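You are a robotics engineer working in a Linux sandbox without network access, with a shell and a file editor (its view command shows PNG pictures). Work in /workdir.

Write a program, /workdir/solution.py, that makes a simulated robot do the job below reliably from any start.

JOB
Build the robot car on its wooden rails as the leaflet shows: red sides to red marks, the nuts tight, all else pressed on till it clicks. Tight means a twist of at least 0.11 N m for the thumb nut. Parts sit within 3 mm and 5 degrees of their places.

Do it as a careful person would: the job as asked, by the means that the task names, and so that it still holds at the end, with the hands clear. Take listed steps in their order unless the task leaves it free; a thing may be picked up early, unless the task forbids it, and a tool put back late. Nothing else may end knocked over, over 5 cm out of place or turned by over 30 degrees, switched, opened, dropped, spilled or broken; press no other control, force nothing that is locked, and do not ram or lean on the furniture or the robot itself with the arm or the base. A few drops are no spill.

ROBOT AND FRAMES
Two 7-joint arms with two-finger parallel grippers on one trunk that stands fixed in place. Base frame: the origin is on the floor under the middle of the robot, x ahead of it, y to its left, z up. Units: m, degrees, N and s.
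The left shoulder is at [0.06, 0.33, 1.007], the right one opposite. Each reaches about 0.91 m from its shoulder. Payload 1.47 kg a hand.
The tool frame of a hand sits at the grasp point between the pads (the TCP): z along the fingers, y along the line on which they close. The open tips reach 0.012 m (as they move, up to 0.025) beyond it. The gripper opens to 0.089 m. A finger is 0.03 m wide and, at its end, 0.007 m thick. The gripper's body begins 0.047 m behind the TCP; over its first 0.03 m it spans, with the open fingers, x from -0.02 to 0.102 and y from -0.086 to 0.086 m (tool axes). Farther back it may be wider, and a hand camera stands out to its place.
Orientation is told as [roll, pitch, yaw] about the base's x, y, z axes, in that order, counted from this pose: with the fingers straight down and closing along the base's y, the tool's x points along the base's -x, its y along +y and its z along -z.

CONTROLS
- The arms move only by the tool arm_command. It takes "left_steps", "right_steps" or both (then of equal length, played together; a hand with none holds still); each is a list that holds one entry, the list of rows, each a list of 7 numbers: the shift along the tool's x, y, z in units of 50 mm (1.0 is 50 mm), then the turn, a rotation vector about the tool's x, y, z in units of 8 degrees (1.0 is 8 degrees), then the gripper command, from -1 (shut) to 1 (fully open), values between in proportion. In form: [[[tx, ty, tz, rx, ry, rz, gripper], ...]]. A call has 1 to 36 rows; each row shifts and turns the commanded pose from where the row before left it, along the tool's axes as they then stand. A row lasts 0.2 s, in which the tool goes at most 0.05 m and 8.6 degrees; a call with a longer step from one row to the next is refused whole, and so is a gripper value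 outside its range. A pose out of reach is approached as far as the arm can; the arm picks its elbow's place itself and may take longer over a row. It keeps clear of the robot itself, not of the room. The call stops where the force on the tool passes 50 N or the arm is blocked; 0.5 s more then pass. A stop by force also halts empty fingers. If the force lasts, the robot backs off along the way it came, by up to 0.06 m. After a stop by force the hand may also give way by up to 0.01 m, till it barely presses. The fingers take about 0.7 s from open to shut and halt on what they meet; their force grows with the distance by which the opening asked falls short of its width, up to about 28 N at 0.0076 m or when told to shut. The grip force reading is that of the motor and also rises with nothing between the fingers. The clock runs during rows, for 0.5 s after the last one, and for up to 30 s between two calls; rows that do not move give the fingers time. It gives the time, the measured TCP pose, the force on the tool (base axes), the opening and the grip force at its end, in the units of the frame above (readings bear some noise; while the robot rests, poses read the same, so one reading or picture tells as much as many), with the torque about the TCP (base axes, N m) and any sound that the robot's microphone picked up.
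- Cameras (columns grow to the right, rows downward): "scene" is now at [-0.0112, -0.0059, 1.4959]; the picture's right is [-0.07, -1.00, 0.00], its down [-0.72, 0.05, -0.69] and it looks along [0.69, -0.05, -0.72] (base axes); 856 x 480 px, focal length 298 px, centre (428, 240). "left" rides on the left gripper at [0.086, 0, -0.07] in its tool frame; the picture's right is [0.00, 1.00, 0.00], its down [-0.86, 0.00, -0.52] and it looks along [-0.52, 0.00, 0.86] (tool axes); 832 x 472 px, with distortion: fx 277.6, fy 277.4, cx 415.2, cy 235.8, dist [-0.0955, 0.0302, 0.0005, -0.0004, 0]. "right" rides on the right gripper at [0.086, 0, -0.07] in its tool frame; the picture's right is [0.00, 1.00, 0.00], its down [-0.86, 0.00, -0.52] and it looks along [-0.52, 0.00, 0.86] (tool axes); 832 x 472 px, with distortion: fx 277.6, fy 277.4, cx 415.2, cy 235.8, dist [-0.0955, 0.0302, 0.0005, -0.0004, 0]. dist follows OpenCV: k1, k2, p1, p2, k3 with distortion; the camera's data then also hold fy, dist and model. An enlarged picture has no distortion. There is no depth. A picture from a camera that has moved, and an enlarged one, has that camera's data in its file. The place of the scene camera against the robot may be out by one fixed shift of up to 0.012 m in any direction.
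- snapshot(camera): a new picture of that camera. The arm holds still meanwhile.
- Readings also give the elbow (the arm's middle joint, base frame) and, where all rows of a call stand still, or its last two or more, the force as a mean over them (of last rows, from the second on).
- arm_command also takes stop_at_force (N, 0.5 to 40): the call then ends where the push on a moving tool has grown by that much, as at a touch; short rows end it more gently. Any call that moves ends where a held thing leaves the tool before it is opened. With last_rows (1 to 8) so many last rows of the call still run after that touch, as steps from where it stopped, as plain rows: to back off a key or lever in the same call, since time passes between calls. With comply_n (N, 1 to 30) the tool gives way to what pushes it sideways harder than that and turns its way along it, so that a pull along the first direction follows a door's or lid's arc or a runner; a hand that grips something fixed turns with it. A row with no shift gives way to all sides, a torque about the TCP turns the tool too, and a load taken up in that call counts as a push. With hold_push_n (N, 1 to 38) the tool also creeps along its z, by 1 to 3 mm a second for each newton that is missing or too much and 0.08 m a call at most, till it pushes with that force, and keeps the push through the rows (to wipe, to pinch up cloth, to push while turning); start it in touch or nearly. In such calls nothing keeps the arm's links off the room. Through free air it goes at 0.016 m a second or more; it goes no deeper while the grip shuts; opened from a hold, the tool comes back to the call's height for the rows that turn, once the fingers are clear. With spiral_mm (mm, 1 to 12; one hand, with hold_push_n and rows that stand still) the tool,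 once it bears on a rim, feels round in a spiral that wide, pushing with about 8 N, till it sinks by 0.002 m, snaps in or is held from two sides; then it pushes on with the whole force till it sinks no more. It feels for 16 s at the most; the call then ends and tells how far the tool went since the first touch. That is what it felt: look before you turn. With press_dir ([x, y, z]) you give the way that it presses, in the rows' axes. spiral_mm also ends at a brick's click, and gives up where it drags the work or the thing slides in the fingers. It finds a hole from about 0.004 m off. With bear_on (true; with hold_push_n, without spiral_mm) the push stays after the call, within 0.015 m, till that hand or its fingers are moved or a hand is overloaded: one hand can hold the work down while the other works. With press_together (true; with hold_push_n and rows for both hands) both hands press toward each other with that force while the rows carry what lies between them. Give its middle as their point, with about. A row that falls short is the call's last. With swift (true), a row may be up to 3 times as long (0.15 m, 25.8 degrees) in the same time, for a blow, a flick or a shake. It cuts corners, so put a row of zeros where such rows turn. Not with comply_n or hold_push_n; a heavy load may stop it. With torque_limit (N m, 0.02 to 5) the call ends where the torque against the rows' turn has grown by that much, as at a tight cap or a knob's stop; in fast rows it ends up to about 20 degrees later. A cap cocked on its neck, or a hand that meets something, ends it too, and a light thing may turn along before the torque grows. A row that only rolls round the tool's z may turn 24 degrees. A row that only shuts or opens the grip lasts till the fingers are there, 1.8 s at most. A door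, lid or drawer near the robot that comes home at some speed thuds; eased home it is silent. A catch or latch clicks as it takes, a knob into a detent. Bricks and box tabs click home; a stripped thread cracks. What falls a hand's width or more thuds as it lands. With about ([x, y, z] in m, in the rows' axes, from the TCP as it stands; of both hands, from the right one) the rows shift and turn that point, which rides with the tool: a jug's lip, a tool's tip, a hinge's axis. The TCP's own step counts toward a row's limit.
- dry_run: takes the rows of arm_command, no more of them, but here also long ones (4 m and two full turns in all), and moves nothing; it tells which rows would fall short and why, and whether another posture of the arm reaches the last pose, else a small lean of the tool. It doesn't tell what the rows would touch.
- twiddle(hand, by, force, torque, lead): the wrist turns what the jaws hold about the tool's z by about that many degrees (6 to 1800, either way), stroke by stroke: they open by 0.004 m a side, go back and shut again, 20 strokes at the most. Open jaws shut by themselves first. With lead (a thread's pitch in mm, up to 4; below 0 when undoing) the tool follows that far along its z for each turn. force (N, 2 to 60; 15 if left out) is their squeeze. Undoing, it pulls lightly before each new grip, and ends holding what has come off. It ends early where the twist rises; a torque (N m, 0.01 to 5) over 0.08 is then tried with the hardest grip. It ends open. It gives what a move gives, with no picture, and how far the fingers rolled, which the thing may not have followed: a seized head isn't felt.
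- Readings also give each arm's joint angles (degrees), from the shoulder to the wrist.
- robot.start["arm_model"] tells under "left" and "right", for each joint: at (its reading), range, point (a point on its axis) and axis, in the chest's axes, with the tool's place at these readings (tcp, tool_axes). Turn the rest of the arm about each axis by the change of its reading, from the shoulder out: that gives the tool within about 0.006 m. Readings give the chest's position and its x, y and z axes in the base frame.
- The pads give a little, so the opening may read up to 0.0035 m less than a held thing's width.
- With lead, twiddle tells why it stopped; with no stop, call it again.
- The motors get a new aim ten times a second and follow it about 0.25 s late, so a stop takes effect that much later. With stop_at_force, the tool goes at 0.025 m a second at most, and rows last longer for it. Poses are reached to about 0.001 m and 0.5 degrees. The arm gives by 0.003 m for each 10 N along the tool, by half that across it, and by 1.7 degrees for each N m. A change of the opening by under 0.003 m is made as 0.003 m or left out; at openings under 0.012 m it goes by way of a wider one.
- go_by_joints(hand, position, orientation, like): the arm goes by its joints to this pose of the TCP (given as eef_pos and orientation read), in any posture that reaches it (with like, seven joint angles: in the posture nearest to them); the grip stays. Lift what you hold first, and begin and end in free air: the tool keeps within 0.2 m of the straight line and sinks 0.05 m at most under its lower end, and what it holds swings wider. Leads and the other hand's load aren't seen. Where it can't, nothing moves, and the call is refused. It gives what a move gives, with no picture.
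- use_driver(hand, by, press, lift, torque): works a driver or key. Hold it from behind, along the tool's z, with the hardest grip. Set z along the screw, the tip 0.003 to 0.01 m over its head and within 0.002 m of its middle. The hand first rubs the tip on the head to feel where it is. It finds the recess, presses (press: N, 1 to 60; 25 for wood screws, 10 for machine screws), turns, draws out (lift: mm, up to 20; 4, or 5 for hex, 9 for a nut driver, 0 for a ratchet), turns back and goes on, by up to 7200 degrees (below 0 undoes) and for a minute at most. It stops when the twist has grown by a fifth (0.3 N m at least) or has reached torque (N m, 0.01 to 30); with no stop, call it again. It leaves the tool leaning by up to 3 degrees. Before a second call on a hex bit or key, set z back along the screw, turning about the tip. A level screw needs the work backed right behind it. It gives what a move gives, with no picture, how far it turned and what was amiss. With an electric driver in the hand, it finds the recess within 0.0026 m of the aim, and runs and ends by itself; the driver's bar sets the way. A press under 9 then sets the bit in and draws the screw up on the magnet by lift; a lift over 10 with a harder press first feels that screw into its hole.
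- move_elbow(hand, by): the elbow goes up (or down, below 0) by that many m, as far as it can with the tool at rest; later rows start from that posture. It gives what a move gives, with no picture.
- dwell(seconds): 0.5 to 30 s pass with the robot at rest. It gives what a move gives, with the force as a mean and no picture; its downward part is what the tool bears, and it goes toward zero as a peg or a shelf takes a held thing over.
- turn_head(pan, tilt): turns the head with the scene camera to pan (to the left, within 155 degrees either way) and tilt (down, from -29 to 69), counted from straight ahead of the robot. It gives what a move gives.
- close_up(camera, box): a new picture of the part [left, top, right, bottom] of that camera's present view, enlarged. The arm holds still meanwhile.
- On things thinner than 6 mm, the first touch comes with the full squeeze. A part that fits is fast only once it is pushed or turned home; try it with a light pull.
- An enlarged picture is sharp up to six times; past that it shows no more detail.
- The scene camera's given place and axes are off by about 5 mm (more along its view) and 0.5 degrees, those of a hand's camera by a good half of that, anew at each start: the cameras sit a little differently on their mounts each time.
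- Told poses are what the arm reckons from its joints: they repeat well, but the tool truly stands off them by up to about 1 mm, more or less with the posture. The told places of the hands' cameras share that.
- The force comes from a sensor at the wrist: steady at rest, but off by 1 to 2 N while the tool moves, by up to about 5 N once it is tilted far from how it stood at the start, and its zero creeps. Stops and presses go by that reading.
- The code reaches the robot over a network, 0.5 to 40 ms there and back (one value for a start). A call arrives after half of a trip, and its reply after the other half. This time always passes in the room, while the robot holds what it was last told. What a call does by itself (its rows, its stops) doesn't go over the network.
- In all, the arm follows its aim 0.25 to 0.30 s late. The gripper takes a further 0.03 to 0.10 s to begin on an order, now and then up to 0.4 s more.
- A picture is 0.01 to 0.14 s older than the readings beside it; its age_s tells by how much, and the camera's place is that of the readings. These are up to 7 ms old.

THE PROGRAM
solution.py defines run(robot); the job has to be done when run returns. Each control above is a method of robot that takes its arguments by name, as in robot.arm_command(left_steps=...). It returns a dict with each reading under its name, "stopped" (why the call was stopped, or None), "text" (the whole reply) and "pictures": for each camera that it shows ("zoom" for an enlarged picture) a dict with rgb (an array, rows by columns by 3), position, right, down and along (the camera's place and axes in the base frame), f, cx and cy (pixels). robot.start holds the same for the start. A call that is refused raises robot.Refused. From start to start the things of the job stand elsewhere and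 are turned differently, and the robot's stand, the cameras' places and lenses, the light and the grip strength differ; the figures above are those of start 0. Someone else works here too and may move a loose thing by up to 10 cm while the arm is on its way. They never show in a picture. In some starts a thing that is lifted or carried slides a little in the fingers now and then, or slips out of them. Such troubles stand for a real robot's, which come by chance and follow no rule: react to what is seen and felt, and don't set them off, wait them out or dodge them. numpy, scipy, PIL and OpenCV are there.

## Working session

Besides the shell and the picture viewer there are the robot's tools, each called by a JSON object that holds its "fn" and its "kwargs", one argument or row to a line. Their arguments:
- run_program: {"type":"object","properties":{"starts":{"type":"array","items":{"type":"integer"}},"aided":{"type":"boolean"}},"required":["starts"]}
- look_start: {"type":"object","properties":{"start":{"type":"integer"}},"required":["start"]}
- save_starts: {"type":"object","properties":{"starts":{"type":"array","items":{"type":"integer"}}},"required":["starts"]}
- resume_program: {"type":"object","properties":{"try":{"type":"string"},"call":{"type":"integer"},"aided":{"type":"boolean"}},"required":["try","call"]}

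Start 0 reads:
clock: 0.0
left_eef_pos: [0.427, 0.1783, 1.0196]
left_orientation: [0.1, 0.0, 0.0]
left_wrist_force: [0.0, 0.0, 0.0]
left_wrist_torque: [0.0, 0.0, 0.0]
left_finger_gap: 0.0887
left_grip_force: 0.0
left_joint angles: [39.0, -16.1, -14.7, 124.3, -4.3, 71.4, -153.8]
left_elbow: [0.0429, 0.3608, 1.3029]
right_eef_pos: [0.3953, -0.2403, 1.0844]
right_orientation: [-0.1, 0.0, 0.0]
right_wrist_force: [0.0, 0.0, 0.0]
right_wrist_torque: [0.0, 0.0, 0.0]
right_finger_gap: 0.0887
right_grip_force: 0.1
right_joint angles: [76.4, -39.1, -42.4, 120.6, -25.2, 90.5, -139.1]
right_elbow: [0.0582, -0.4889, 1.259]
chest position: [-0.0, 0.0002, 1.007]
chest axes: [[1.0, -0.0004, 0.0], [0.0004, 1.0, 0.0], [0.0, 0.0, 1.0]]
head pan, tilt: [-3.8, 46.3]
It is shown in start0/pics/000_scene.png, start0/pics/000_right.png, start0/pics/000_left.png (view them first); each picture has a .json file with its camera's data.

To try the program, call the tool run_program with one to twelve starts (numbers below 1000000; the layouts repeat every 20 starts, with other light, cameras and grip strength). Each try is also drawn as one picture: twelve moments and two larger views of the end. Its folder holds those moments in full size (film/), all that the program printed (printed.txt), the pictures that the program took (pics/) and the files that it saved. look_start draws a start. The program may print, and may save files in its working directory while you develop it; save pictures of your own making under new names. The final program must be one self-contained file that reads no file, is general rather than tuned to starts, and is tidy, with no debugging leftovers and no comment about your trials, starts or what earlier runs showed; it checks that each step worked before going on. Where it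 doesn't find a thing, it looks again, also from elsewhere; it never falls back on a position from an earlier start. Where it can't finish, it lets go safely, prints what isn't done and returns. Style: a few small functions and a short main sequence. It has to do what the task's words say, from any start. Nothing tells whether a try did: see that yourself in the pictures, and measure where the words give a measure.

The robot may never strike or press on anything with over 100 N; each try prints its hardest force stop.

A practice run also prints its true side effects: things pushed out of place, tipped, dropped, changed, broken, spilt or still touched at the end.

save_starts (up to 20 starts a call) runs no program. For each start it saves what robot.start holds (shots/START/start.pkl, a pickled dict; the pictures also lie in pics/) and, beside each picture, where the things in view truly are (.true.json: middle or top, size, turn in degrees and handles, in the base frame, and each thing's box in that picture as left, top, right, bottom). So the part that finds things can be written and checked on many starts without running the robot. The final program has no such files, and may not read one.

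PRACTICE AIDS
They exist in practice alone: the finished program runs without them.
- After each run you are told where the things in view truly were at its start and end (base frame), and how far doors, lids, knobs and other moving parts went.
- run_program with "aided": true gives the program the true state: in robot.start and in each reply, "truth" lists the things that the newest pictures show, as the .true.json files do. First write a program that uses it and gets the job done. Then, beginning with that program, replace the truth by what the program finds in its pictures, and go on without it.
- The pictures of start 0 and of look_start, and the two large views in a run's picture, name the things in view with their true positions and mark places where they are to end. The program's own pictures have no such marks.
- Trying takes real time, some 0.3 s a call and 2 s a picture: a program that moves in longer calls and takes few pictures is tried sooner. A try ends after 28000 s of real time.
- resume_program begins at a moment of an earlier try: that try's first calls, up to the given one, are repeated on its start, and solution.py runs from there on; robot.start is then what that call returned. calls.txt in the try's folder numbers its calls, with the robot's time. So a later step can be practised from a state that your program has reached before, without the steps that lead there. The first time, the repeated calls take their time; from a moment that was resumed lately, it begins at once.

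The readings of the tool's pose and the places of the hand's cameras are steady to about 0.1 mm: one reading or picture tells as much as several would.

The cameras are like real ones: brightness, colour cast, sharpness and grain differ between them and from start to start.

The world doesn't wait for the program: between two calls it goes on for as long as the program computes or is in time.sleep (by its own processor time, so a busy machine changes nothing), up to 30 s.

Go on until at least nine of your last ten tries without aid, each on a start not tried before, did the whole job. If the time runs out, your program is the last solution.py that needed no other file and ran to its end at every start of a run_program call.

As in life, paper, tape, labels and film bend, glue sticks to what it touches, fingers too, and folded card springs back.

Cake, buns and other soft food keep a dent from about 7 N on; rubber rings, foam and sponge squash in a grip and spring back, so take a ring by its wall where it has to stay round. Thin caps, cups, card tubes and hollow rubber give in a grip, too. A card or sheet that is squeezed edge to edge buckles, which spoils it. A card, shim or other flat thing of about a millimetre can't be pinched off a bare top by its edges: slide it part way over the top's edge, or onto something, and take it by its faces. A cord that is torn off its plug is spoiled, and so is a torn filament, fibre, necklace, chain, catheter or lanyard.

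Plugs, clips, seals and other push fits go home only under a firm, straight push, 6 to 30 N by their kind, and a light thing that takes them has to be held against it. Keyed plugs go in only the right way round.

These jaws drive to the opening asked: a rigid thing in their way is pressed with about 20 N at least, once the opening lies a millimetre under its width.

```bash
cd /workdir; ls -laR . | head -50; cat start0/pics/*.json | head -150; nproc; free -g
```

```text
.:
total 16
drwxr-xr-x  4 agent agent 4096 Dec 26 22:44 .
drwxr-xr-x 22 root  root  4096 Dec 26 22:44 ..
drwxr-xr-x  2 agent agent 4096 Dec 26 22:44 pics
drwxr-xr-x  3 agent agent 4096 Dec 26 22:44 start0

./pics:
total 8
drwxr-xr-x 2 agent agent 4096 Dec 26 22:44 .
drwxr-xr-x 4 agent agent 4096 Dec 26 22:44 ..

./start0:
total 12
drwxr-xr-x 3 agent agent 4096 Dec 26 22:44 .
drwxr-xr-x 4 agent agent 4096 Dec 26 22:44 ..
drwxr-xr-x 2 agent agent 4096 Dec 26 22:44 pics

./start0/pics:
total 1564
drwxr-xr-x 2 agent agent   4096 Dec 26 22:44 .
drwxr-xr-x 3 agent agent   4096 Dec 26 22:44 ..
-rw-r--r-- 1 agent agent    269 Jan  1  1970 000_left.json
-rw-r--r-- 1 agent agent 461621 Jan  1  1970 000_left.png
-rw-r--r-- 1 agent agent    276 Jan  1  1970 000_right.json
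-rw-r--r-- 1 agent agent 483952 Jan  1  1970 000_right.png
-rw-r--r-- 1 agent agent    200 Jan  1  1970 000_scene.json
-rw-r--r-- 1 agent agent 628679 Jan  1  1970 000_scene.png
{"position": [0.3399, 0.178, 1.0892], "right": [0.0, 1.0, 0.0013], "down": [0.8563, -0.0007, 0.5163], "along": [0.5163, 0.001, -0.8563], "f": 277.6, "cx": 415.2, "cy": 235.8, "fy": 277.4, "dist": [-0.0955, 0.0302, 0.0005, -0.0004, 0], "model": "radial", "age_s": 0.033}{"position": [0.3085, -0.2403, 1.1538], "right": [-0.0005, 1.0, -0.0014], "down": [0.8566, 0.0013, 0.5161], "along": [0.5161, -0.001, -0.8566], "f": 277.6, "cx": 415.2, "cy": 235.8, "fy": 277.4, "dist": [-0.0955, 0.0302, 0.0005, -0.0004, 0], "model": "radial", "age_s": 0.013}{"position": [-0.0112, -0.0059, 1.4959], "right": [-0.0658, -0.9978, 0.0], "down": [-0.7217, 0.0476, -0.6905], "along": [0.689, -0.0455, -0.7233], "f": 298.4, "cx": 428.0, "cy": 240.0, "age_s": 0.042}2
               total        used        free      shared  buff/cache   available
Mem:               3           0           3           0           0           3
Swap:              0           0           0
```

View /workdir/start0/pics/000_scene.png

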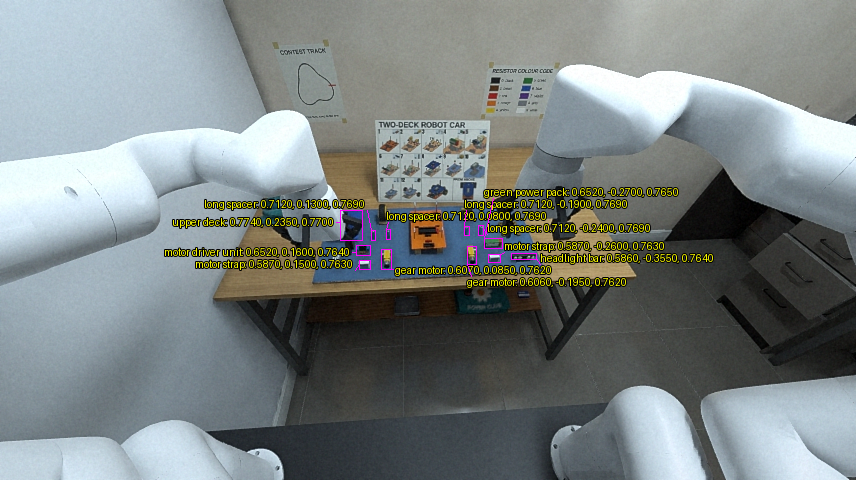

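View /workdir/start0/pics/000_right.png

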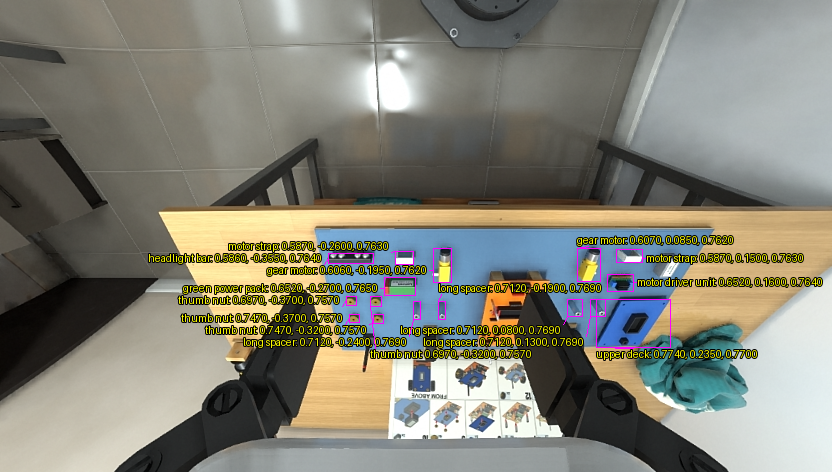

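View /workdir/start0/pics/000_left.png

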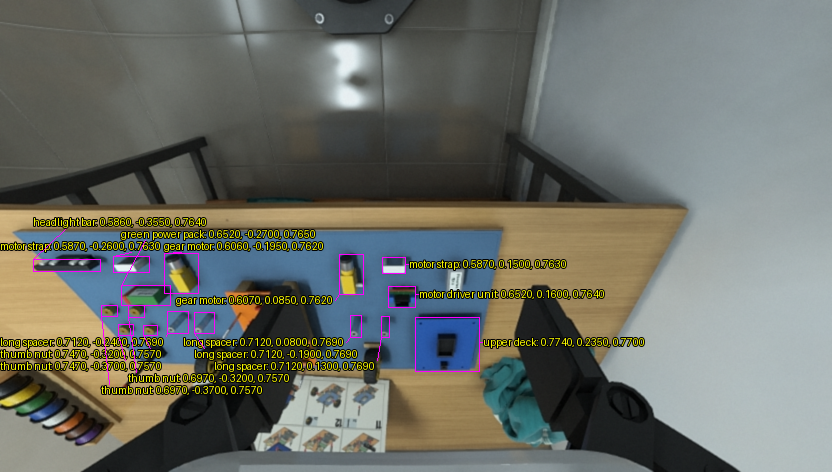

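{"fn": "save_starts", "kwargs": {
  "starts": [0,1,2,3,4,5,6,7,8,9,10,11,12,13,14,15,16,17,18,19]
}}

```text
shots/0: start.pkl, pics/000_scene.true.json, pics/000_right.true.json, pics/000_left.true.json
shots/1: start.pkl, pics/000_scene.true.json, pics/000_right.true.json, pics/000_left.true.json
shots/2: start.pkl, pics/000_scene.true.json, pics/000_right.true.json, pics/000_left.true.json
shots/3: start.pkl, pics/000_scene.true.json, pics/000_right.true.json, pics/000_left.true.json
shots/4: start.pkl, pics/000_scene.true.json, pics/000_right.true.json, pics/000_left.true.json
shots/5: start.pkl, pics/000_scene.true.json, pics/000_right.true.json, pics/000_left.true.json
shots/6: start.pkl, pics/000_scene.true.json, pics/000_right.true.json, pics/000_left.true.json
shots/7: start.pkl, pics/000_scene.true.json, pics/000_right.true.json, pics/000_left.true.json
shots/8: start.pkl, pics/000_scene.true.json, pics/000_right.true.json, pics/000_left.true.json
shots/9: start.pkl, pics/000_scene.true.json, pics/000_right.true.json, pics/000_left.true.json
shots/10: start.pkl, pics/000_scene.true.json, pics/000_right.true.json, pics/000_left.true.json
shots/11: start.pkl, pics/000_scene.true.json, pics/000_right.true.json, pics/000_left.true.json
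shots/12: start.pkl, pics/000_scene.true.json, pics/000_right.true.json, pics/000_left.true.json
shots/13: start.pkl, pics/000_scene.true.json, pics/000_right.true.json, pics/000_left.true.json
shots/14: start.pkl, pics/000_scene.true.json, pics/000_right.true.json, pics/000_left.true.json
shots/15: start.pkl, pics/000_scene.true.json, pics/000_right.true.json, pics/000_left.true.json
shots/16: start.pkl, pics/000_scene.true.json, pics/000_right.true.json, pics/000_left.true.json
shots/17: start.pkl, pics/000_scene.true.json, pics/000_right.true.json, pics/000_left.true.json
shots/18: start.pkl, pics/000_scene.true.json, pics/000_right.true.json, pics/000_left.true.json
shots/19: start.pkl, pics/000_scene.true.json, pics/000_right.true.json, pics/000_left.true.json
```

```bash
cd /workdir; cat > solution.py <<'EOF'
import numpy as np
from PIL import Image
def run(robot):
    s=robot.start
    print({k:v for k,v in s.items() if k!='pictures'})
    for i,b in enumerate([[370,115,500,210],[375,125,435,165],[432,125,492,165],[375,160,435,205],[432,160,492,205],[395,205,465,265],[330,195,420,285],[450,195,550,285]]):
        r=robot.close_up(camera='scene',box=b)
        print(r['text'])
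        print(r['pictures']['zoom']['rgb'].shape)
EOF
```

```text
(no output)
```

{"fn": "run_program", "kwargs": {
  "starts": [0],
  "aided": true
}}

```text
start 0: the program ran to its end; ended at 0 s after 8 calls; force stops 0; side effects: none; picture: runs/002_start0/film.png
truly, at the start (base frame, m): gear motor middle [0.607, 0.085, 0.762], turned 177.0 degrees; gear motor middle [0.606, -0.195, 0.762], turned 3.0 degrees; long spacer middle [0.712, 0.08, 0.769], turned -90.0 degrees; long spacer middle [0.712, -0.19, 0.769], turned -90.0 degrees; long spacer middle [0.712, 0.13, 0.769], turned -90.0 degrees; long spacer middle [0.712, -0.24, 0.769], turned -90.0 degrees; upper deck middle [0.774, 0.235, 0.77], turned -90.0 degrees; motor strap middle [0.587, 0.15, 0.763], turned -90.0 degrees; motor strap middle [0.587, -0.26, 0.763], turned -90.0 degrees; green power pack middle [0.652, -0.27, 0.765], turned -90.0 degrees; motor driver unit middle [0.652, 0.16, 0.764], turned -90.0 degrees; headlight bar middle [0.586, -0.355, 0.764], turned -90.0 degrees; thumb nut middle [0.747, -0.32, 0.757], turned -90.0 degrees; thumb nut middle [0.747, -0.37, 0.757], turned -90.0 degrees; thumb nut middle [0.697, -0.32, 0.757], turned -90.0 degrees; thumb nut middle [0.697, -0.37, 0.757], turned -90.0 degrees
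truly, at the end (base frame, m): gear motor middle [0.607, 0.085, 0.762], turned 177.0 degrees; gear motor middle [0.606, -0.195, 0.762], turned 3.0 degrees; long spacer middle [0.712, 0.08, 0.769], turned -90.0 degrees; long spacer middle [0.712, -0.19, 0.769], turned -90.0 degrees; long spacer middle [0.712, 0.13, 0.769], turned -90.0 degrees; long spacer middle [0.712, -0.24, 0.769], turned -90.0 degrees; upper deck middle [0.774, 0.235, 0.77], turned -90.0 degrees; motor strap middle [0.587, 0.15, 0.763], turned -90.0 degrees; motor strap middle [0.587, -0.26, 0.763], turned -90.0 degrees; green power pack middle [0.652, -0.27, 0.765], turned -90.0 degrees; motor driver unit middle [0.652, 0.16, 0.764], turned -90.0 degrees; headlight bar middle [0.586, -0.355, 0.764], turned -90.0 degrees; thumb nut middle [0.747, -0.32, 0.757], turned -90.0 degrees; thumb nut middle [0.747, -0.37, 0.757], turned -90.0 degrees; thumb nut middle [0.697, -0.32, 0.757], turned -90.0 degrees; thumb nut middle [0.697, -0.37, 0.757], turned -90.0 degrees
, 0.757], 'size': [0.019, 0.019, 0.012], 'yaw': -90.0, 'tilt': 0, 'foot_top_z': [0.751, 0.763]}, {'name': 'thumb nut', 'centre': [0.747, -0.37, 0.757], 'size': [0.019, 0.019, 0.012], 'yaw': -90.0, 'tilt': 0, 'foot_top_z': [0.751, 0.763]}, {'name': 'thumb nut', 'centre': [0.697, -0.32, 0.757], 'size': [0.019, 0.019, 0.012], 'yaw': -90.0, 'tilt': 0, 'foot_top_z': [0.751, 0.763]}, {'name': 'thumb nut', 'centre': [0.697, -0.37, 0.757], 'size': [0.019, 0.019, 0.012], 'yaw': -90.0, 'tilt': 0, 'foot_top_z': [0.751, 0.763]}], 'arm_model': {'left': {'at': [39.01, -16.1, -14.72, 124.29, -4.29, 71.41, -153.8], 'range': [[-175.0, 175.0], [-116.0, 118.0], [-175.0, 175.0], [-3.0, 181.0], [-175.0, 175.0], [-95.0, 178.0], [-175.0, 175.0]], 'point': [[0.06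, 0.33, 0.0], [0.06, 0.33, 0.0], [-0.0031, 0.3811, 0.2815], [0.0432, 0.3608, 0.2956], [0.359, 0.2117, 0.2593], [0.359, 0.2117, 0.2593], [0.4271, 0.1782, 0.1622]], 'axis': [[0.0, 0.0, -1.0], [0.6295, 0.777, 0.0], [0.2154, -0.1745, -0.9608], [0.4192, 0.9052, -0.0704], [-0.85, 0.4185, 0.3198], [0.4419, 0.8971, 0.0005], [0.0008, -0.001, 1.0]], 'slides': [False, False, False, False, False, False, False], 'tcp': [0.427, 0.1783, 0.0124], 'tool_axes': [[-1.0, 0.0004, 0.0008], [0.0004, 1.0, 0.001], [-0.0008, 0.001, -1.0]]}, 'right': {'at': [76.37, -39.09, -42.38, 120.58, -25.2, 90.45, -139.1], 'range': [[-175.0, 175.0], [-116.0, 118.0], [-175.0, 175.0], [-3.0, 181.0], [-175.0, 175.0], [-95.0, 178.0], [-175.0, 175.0]], 'point': [[0.06, -0.33, 0.0], [0.06, -0.33, 0.0], [0.0165, -0.5096, 0.2274], [0.0579, -0.4886, 0.2519], [0.3381, -0.2896, 0.3241], [0.3381, -0.2896, 0.3241], [0.3954, -0.24, 0.227]], 'axis': [[0.0, 0.0, 1.0], [-0.9718, 0.2356, 0.0], [-0.1486, -0.6128, 0.7761], [-0.5947, 0.6824, 0.425], [0.7558, 0.6548, 0.0062], [-0.6548, 0.7558, -0.0008], [-0.0007, -0.0017, -1.0]], 'slides': [False, False, False, False, False, False, False], 'tcp': [0.3953, -0.2402, 0.0772], 'tool_axes': [[-1.0, 0.0, 0.0007], [0.0, 1.0, -0.0017], [-0.0007, -0.0017, -1.0]]}}}
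5.05 times; it has an f, cx and cy of its own
(480, 856, 3)
12.00 times; it has an f, cx and cy of its own
(480, 856, 3)
12.00 times; it has an f, cx and cy of its own
(480, 856, 3)
10.67 times; it has an f, cx and cy of its own
(480, 856, 3)
10.67 times; it has an f, cx and cy of its own
(480, 856, 3)
8.00 times; it has an f, cx and cy of its own
(480, 856, 3)
5.33 times; it has an f, cx and cy of its own
(480, 856, 3)
5.33 times; it has an f, cx and cy of its own
(480, 856, 3)
```

```bash
cd /workdir; ls -R runs | head -60; cat runs/002_start0/printed.txt | head -c 6000; echo; cat shots/0/pics/000_left.true.json
```

```text
runs:
002_start0

runs/002_start0:
calls.txt
film
film.png
pics
printed.txt
solution.py

runs/002_start0/film:
00_0s.png
01_0s.png
02_0s.png
03_0s.png
04_0s.png
05_0s.png
06_0s.png
07_0s.png
08_0s.png
09_0s.png
10_0s.png
11_0s.png

runs/002_start0/pics:
000_left.json
000_left.png
000_right.json
000_right.png
000_scene.json
000_scene.png
001_zoom.json
001_zoom.png
002_zoom.json
002_zoom.png
003_zoom.json
003_zoom.png
004_zoom.json
004_zoom.png
005_zoom.json
005_zoom.png
006_zoom.json
006_zoom.png
007_zoom.json
007_zoom.png
008_zoom.json
008_zoom.png
{'stopped': None, 'text': 'clock: 0.0\nleft_eef_pos: [0.427, 0.1783, 1.0196]\nleft_orientation: [0.1, 0.0, 0.0]\nleft_wrist_force: [0.0, 0.0, 0.0]\nleft_wrist_torque: [0.0, 0.0, 0.0]\nleft_finger_gap: 0.0887\nleft_grip_force: 0.0\nleft_joint angles: [39.0, -16.1, -14.7, 124.3, -4.3, 71.4, -153.8]\nleft_elbow: [0.0429, 0.3608, 1.3029]\nright_eef_pos: [0.3953, -0.2403, 1.0844]\nright_orientation: [-0.1, 0.0, 0.0]\nright_wrist_force: [0.0, 0.0, 0.0]\nright_wrist_torque: [0.0, 0.0, 0.0]\nright_finger_gap: 0.0887\nright_grip_force: 0.1\nright_joint angles: [76.4, -39.1, -42.4, 120.6, -25.2, 90.5, -139.1]\nright_elbow: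 [0.0582, -0.4889, 1.259]\nchest position: [-0.0, 0.0002, 1.007]\nchest axes: [[1.0, -0.0004, 0.0], [0.0004, 1.0, 0.0], [0.0, 0.0, 1.0]]\nhead pan, tilt: [-3.8, 46.3]', 'clock': 0.0, 'left_eef_pos': [0.427, 0.1783, 1.0196], 'left_orientation': [0.1, 0.0, 0.0], 'left_wrist_force': [0.0, 0.0, 0.0], 'left_wrist_torque': [0.0, 0.0, 0.0], 'left_finger_gap': 0.0887, 'left_grip_force': 0.0, 'left_joint angles': [39.0, -16.1, -14.7, 124.3, -4.3, 71.4, -153.8], 'left_elbow': [0.0429, 0.3608, 1.3029], 'right_eef_pos': [0.3953, -0.2403, 1.0844], 'right_orientation': [-0.1, 0.0, 0.0], 'right_wrist_force': [0.0, 0.0, 0.0], 'right_wrist_torque': [0.0, 0.0, 0.0], 'right_finger_gap': 0.0887, 'right_grip_force': 0.1, 'right_joint angles': [76.4, -39.1, -42.4, 120.6, -25.2, 90.5, -139.1], 'right_elbow': [0.0582, -0.4889, 1.259], 'chest position': [-0.0, 0.0002, 1.007], 'chest axes': [[1.0, -0.0004, 0.0], [0.0004, 1.0, 0.0], [0.0, 0.0, 1.0]], 'head pan, tilt': [-3.8, 46.3], 'truth': [{'name': 'gear motor', 'centre': [0.607, 0.085, 0.762], 'size': [0.022, 0.063, 0.03], 'yaw': 177.0, 'tilt': 90, 'foot_top_z': [0.751, 0.773]}, {'name': 'gear motor', 'centre': [0.606, -0.195, 0.762], 'size': [0.022, 0.063, 0.03], 'yaw': 3.0, 'tilt': 90, 'foot_top_z': [0.751, 0.773]}, {'name': 'long spacer', 'centre': [0.712, 0.08, 0.769], 'size': [0.012, 0.012, 0.036], 'yaw': -90.0, 'tilt': 0, 'foot_top_z': [0.751, 0.787]}, {'name': 'long spacer', 'centre': [0.712, -0.19, 0.769], 'size': [0.012, 0.012, 0.036], 'yaw': -90.0, 'tilt': 0, 'foot_top_z': [0.751, 0.787]}, {'name': 'long spacer', 'centre': [0.712, 0.13, 0.769], 'size': [0.012, 0.012, 0.036], 'yaw': -90.0, 'tilt': 0, 'foot_top_z': [0.751, 0.787]}, {'name': 'long spacer', 'centre': [0.712, -0.24, 0.769], 'size': [0.012, 0.012, 0.036], 'yaw': -90.0, 'tilt':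 0, 'foot_top_z': [0.751, 0.787]}, {'name': 'upper deck', 'centre': [0.774, 0.235, 0.77], 'size': [0.108, 0.148, 0.015], 'yaw': -90.0, 'tilt': 0, 'foot_top_z': [0.763, 0.778]}, {'name': 'motor strap', 'centre': [0.587, 0.15, 0.763], 'size': [0.031, 0.012, 0.025], 'yaw': -90.0, 'tilt': 0, 'foot_top_z': [0.751, 0.776]}, {'name': 'motor strap', 'centre': [0.587, -0.26, 0.763], 'size': [0.031, 0.012, 0.025], 'yaw': -90.0, 'tilt': 0, 'foot_top_z': [0.751, 0.776]}, {'name': 'green power pack', 'centre': [0.652, -0.27, 0.765], 'size': [0.056, 0.019, 0.028], 'yaw': -90.0, 'tilt': 0, 'foot_top_z': [0.751, 0.779]}, {'name': 'motor driver unit', 'centre': [0.652, 0.16, 0.764], 'size': [0.042, 0.028, 0.025], 'yaw': -90.0, 'tilt': 0, 'foot_top_z': [0.751, 0.776]}, {'name': 'headlight bar', 'centre': [0.586, -0.355, 0.764], 'size': [0.076, 0.012, 0.023], 'yaw': -90.0, 'tilt': 0, 'foot_top_z': [0.753, 0.776]}, {'name': 'thumb nut', 'centre': [0.747, -0.32, 0.757], 'size': [0.019, 0.019, 0.012], 'yaw': -90.0, 'tilt': 0, 'foot_top_z': [0.751, 0.763]}, {'name': 'thumb nut', 'centre': [0.747, -0.37, 0.757], 'size': [0.019, 0.019, 0.012], 'yaw': -90.0, 'tilt': 0, 'foot_top_z': [0.751, 0.763]}, {'name': 'thumb nut', 'centre': [0.697, -0.32, 0.757], 'size': [0.019, 0.019, 0.012], 'yaw': -90.0, 'tilt': 0, 'foot_top_z': [0.751, 0.763]}, {'name': 'thumb nut', 'centre': [0.697, -0.37, 0.757], 'size': [0.019, 0.019, 0.012], 'yaw': -90.0, 'tilt': 0, 'foot_top_z': [0.751, 0.763]}], 'arm_model': {'left': {'at': [39.01, -16.1, -14.72, 124.29, -4.29, 71.41, -153.8], 'range': [[-175.0, 175.0], [-116.0, 118.0], [-175.0, 175.0], [-3.0, 181.0], [-175.0, 175.0], [-95.0, 178.0], [-175.0, 175.0]], 'point': [[0.06, 0.33, 0.0], [0.06, 0.33, 0.0], [-0.0031, 0.3811, 0.2815], [0.0432, 0.3608, 0.2956], [0.359, 0.2117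, 0.2593], [0.359, 0.2117, 0.2593], [0.4271, 0.1782, 0.1622]], 'axis': [[0.0, 0.0, -1.0], [0.6295, 0.777, 0.0], [0.2154, -0.1745, -0.9608], [0.4192, 0.9052, -0.0704], [-0.85, 0.4185, 0.3198], [0.4419, 0.8971, 0.0005], [0.0008, -0.001, 1.0]], 'slides': [False, False, False, False, False, False, False], 'tcp': [0.427, 0.1783, 0.0124], 'tool_axes': [[-1.0, 0.0004, 0.0008], [0.0004, 1.0, 0.001], [-0.0008, 0.001, -1.0]]}, 'right': {'at': [76.37, -39.09, -42.38, 120.58, -25.2, 90.45, -139.1], 'range': [[-175.0, 175.0], [-116.0, 118.0], [-175.0, 175.0], [-3.0, 181.0], [-175.0, 175.0], [-95.0, 178.0], [-175.0, 175.0]], 'point': [[0.06, -0.33, 0.0], [0.06, -0.33, 0.0], [0.0165, -0.5096, 0.2274], [0.0579, -0.4886, 0.2519], [0.3381, -0.2896, 0.3241], [0.3381, -0.2896, 0.3241], [0.3954, -0.24, 0.227]], 'axis': [[0.0, 0.0, 1.0], [-0.9718, 0.2356, 0.0], [-0.1486, -0.6128, 0.7761], [-0.5947, 0.6824, 0.425], [0.7558, 0.6548, 0.0062], [-0.6548, 0.7558, -0.0008], [-0.0007, -0.0017, -1.0]], 'slides': [False, False, False, False, False, False, False], 'tcp': [0.3953, -0.2402, 0.0772], 'tool_axes': [[-1.0, 0.0, 0.0007], [0.0, 1.0, -0.0017], [-0.0007, -0.0017, -1.0]]}}}
5.05 times; it has an f, cx and cy of its own
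(480, 856, 3)
12.00 times; it has an f, cx and cy of its own
(480, 856, 3)
12.00 times; it has an f, cx and cy of its own
(480, 856, 3)
10.67 times; it has an f, cx and cy of its own
(480, 856, 3)
10.67 times; it has an f, cx and cy of its own
(480, 856, 3)
8.00 times; it has an f, cx and cy of its own
(480, 856, 3)
5.33 times; it has an f, cx and cy of its own
(480, 856, 3)
5.33 times; it has an f, cx and cy of its own
(480, 856, 3)

{"time_s": 0.0, "things": [{"name": "gear motor", "centre": [0.607, 0.085, 0.762], "size": [0.022, 0.063, 0.03], "yaw": 177.0, "tilt": 90, "foot_top_z": [0.751, 0.773], "box": [339, 254, 363, 294]}, {"name": "gear motor", "centre": [0.606, -0.195, 0.762], "size": [0.022, 0.063, 0.03], "yaw": 3.0, "tilt": 90, "foot_top_z": [0.751, 0.773], "box": [164, 253, 198, 293]}, {"name": "long spacer", "centre": [0.712, 0.08, 0.769], "size": [0.012, 0.012, 0.036], "yaw": -90.0, "tilt": 0, "foot_top_z": [0.751, 0.787], "box": [350, 315, 361, 337]}, {"name": "long spacer", "centre": [0.712, -0.19, 0.769], "size": [0.012, 0.012, 0.036], "yaw": -90.0, "tilt": 0, "foot_top_z": [0.751, 0.787], "box": [194, 312, 214, 333]}, {"name": "long spacer", "centre": [0.712, 0.13, 0.769], "size": [0.012, 0.012, 0.036], "yaw": -90.0, "tilt": 0, "foot_top_z": [0.751, 0.787], "box": [381, 316, 389, 337]}, {"name": "long spacer", "centre": [0.712, -0.24, 0.769], "size": [0.012, 0.012, 0.036], "yaw": -90.0, "tilt": 0, "foot_top_z": [0.751, 0.787], "box": [167, 311, 188, 333]}, {"name": "upper deck", "centre": [0.774, 0.235, 0.77], "size": [0.108, 0.148, 0.015], "yaw": -90.0, "tilt": 0, "foot_top_z": [0.763, 0.778], "box": [415, 317, 479, 371]}, {"name": "motor strap", "centre": [0.587, 0.15, 0.763], "size": [0.031, 0.012, 0.025], "yaw": -90.0, "tilt": 0, "foot_top_z": [0.751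, 0.776], "box": [382, 257, 405, 273]}, {"name": "motor strap", "centre": [0.587, -0.26, 0.763], "size": [0.031, 0.012, 0.025], "yaw": -90.0, "tilt": 0, "foot_top_z": [0.751, 0.776], "box": [113, 256, 149, 272]}, {"name": "green power pack", "centre": [0.652, -0.27, 0.765], "size": [0.056, 0.019, 0.028], "yaw": -90.0, "tilt": 0, "foot_top_z": [0.751, 0.779], "box": [121, 285, 170, 305]}, {"name": "motor driver unit", "centre": [0.652, 0.16, 0.764], "size": [0.042, 0.028, 0.025], "yaw": -90.0, "tilt": 0, "foot_top_z": [0.751, 0.776], "box": [388, 286, 415, 307]}, {"name": "headlight bar", "centre": [0.586, -0.355, 0.764], "size": [0.076, 0.012, 0.023], "yaw": -90.0, "tilt": 0, "foot_top_z": [0.753, 0.776], "box": [33, 259, 100, 271]}, {"name": "thumb nut", "centre": [0.747, -0.32, 0.757], "size": [0.019, 0.019, 0.012], "yaw": -90.0, "tilt": 0, "foot_top_z": [0.751, 0.763], "box": [143, 325, 157, 335]}, {"name": "thumb nut", "centre": [0.747, -0.37, 0.757], "size": [0.019, 0.019, 0.012], "yaw": -90.0, "tilt": 0, "foot_top_z": [0.751, 0.763], "box": [118, 324, 133, 335]}, {"name": "thumb nut", "centre": [0.697, -0.32, 0.757], "size": [0.019, 0.019, 0.012], "yaw": -90.0, "tilt": 0, "foot_top_z": [0.751, 0.763], "box": [128, 305, 144, 317]}, {"name": "thumb nut", "centre": [0.697, -0.37, 0.757], "size": [0.019, 0.019, 0.012], "yaw": -90.0, "tilt": 0, "foot_top_z": [0.751, 0.763], "box": [101, 305, 117, 316]}]}
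```

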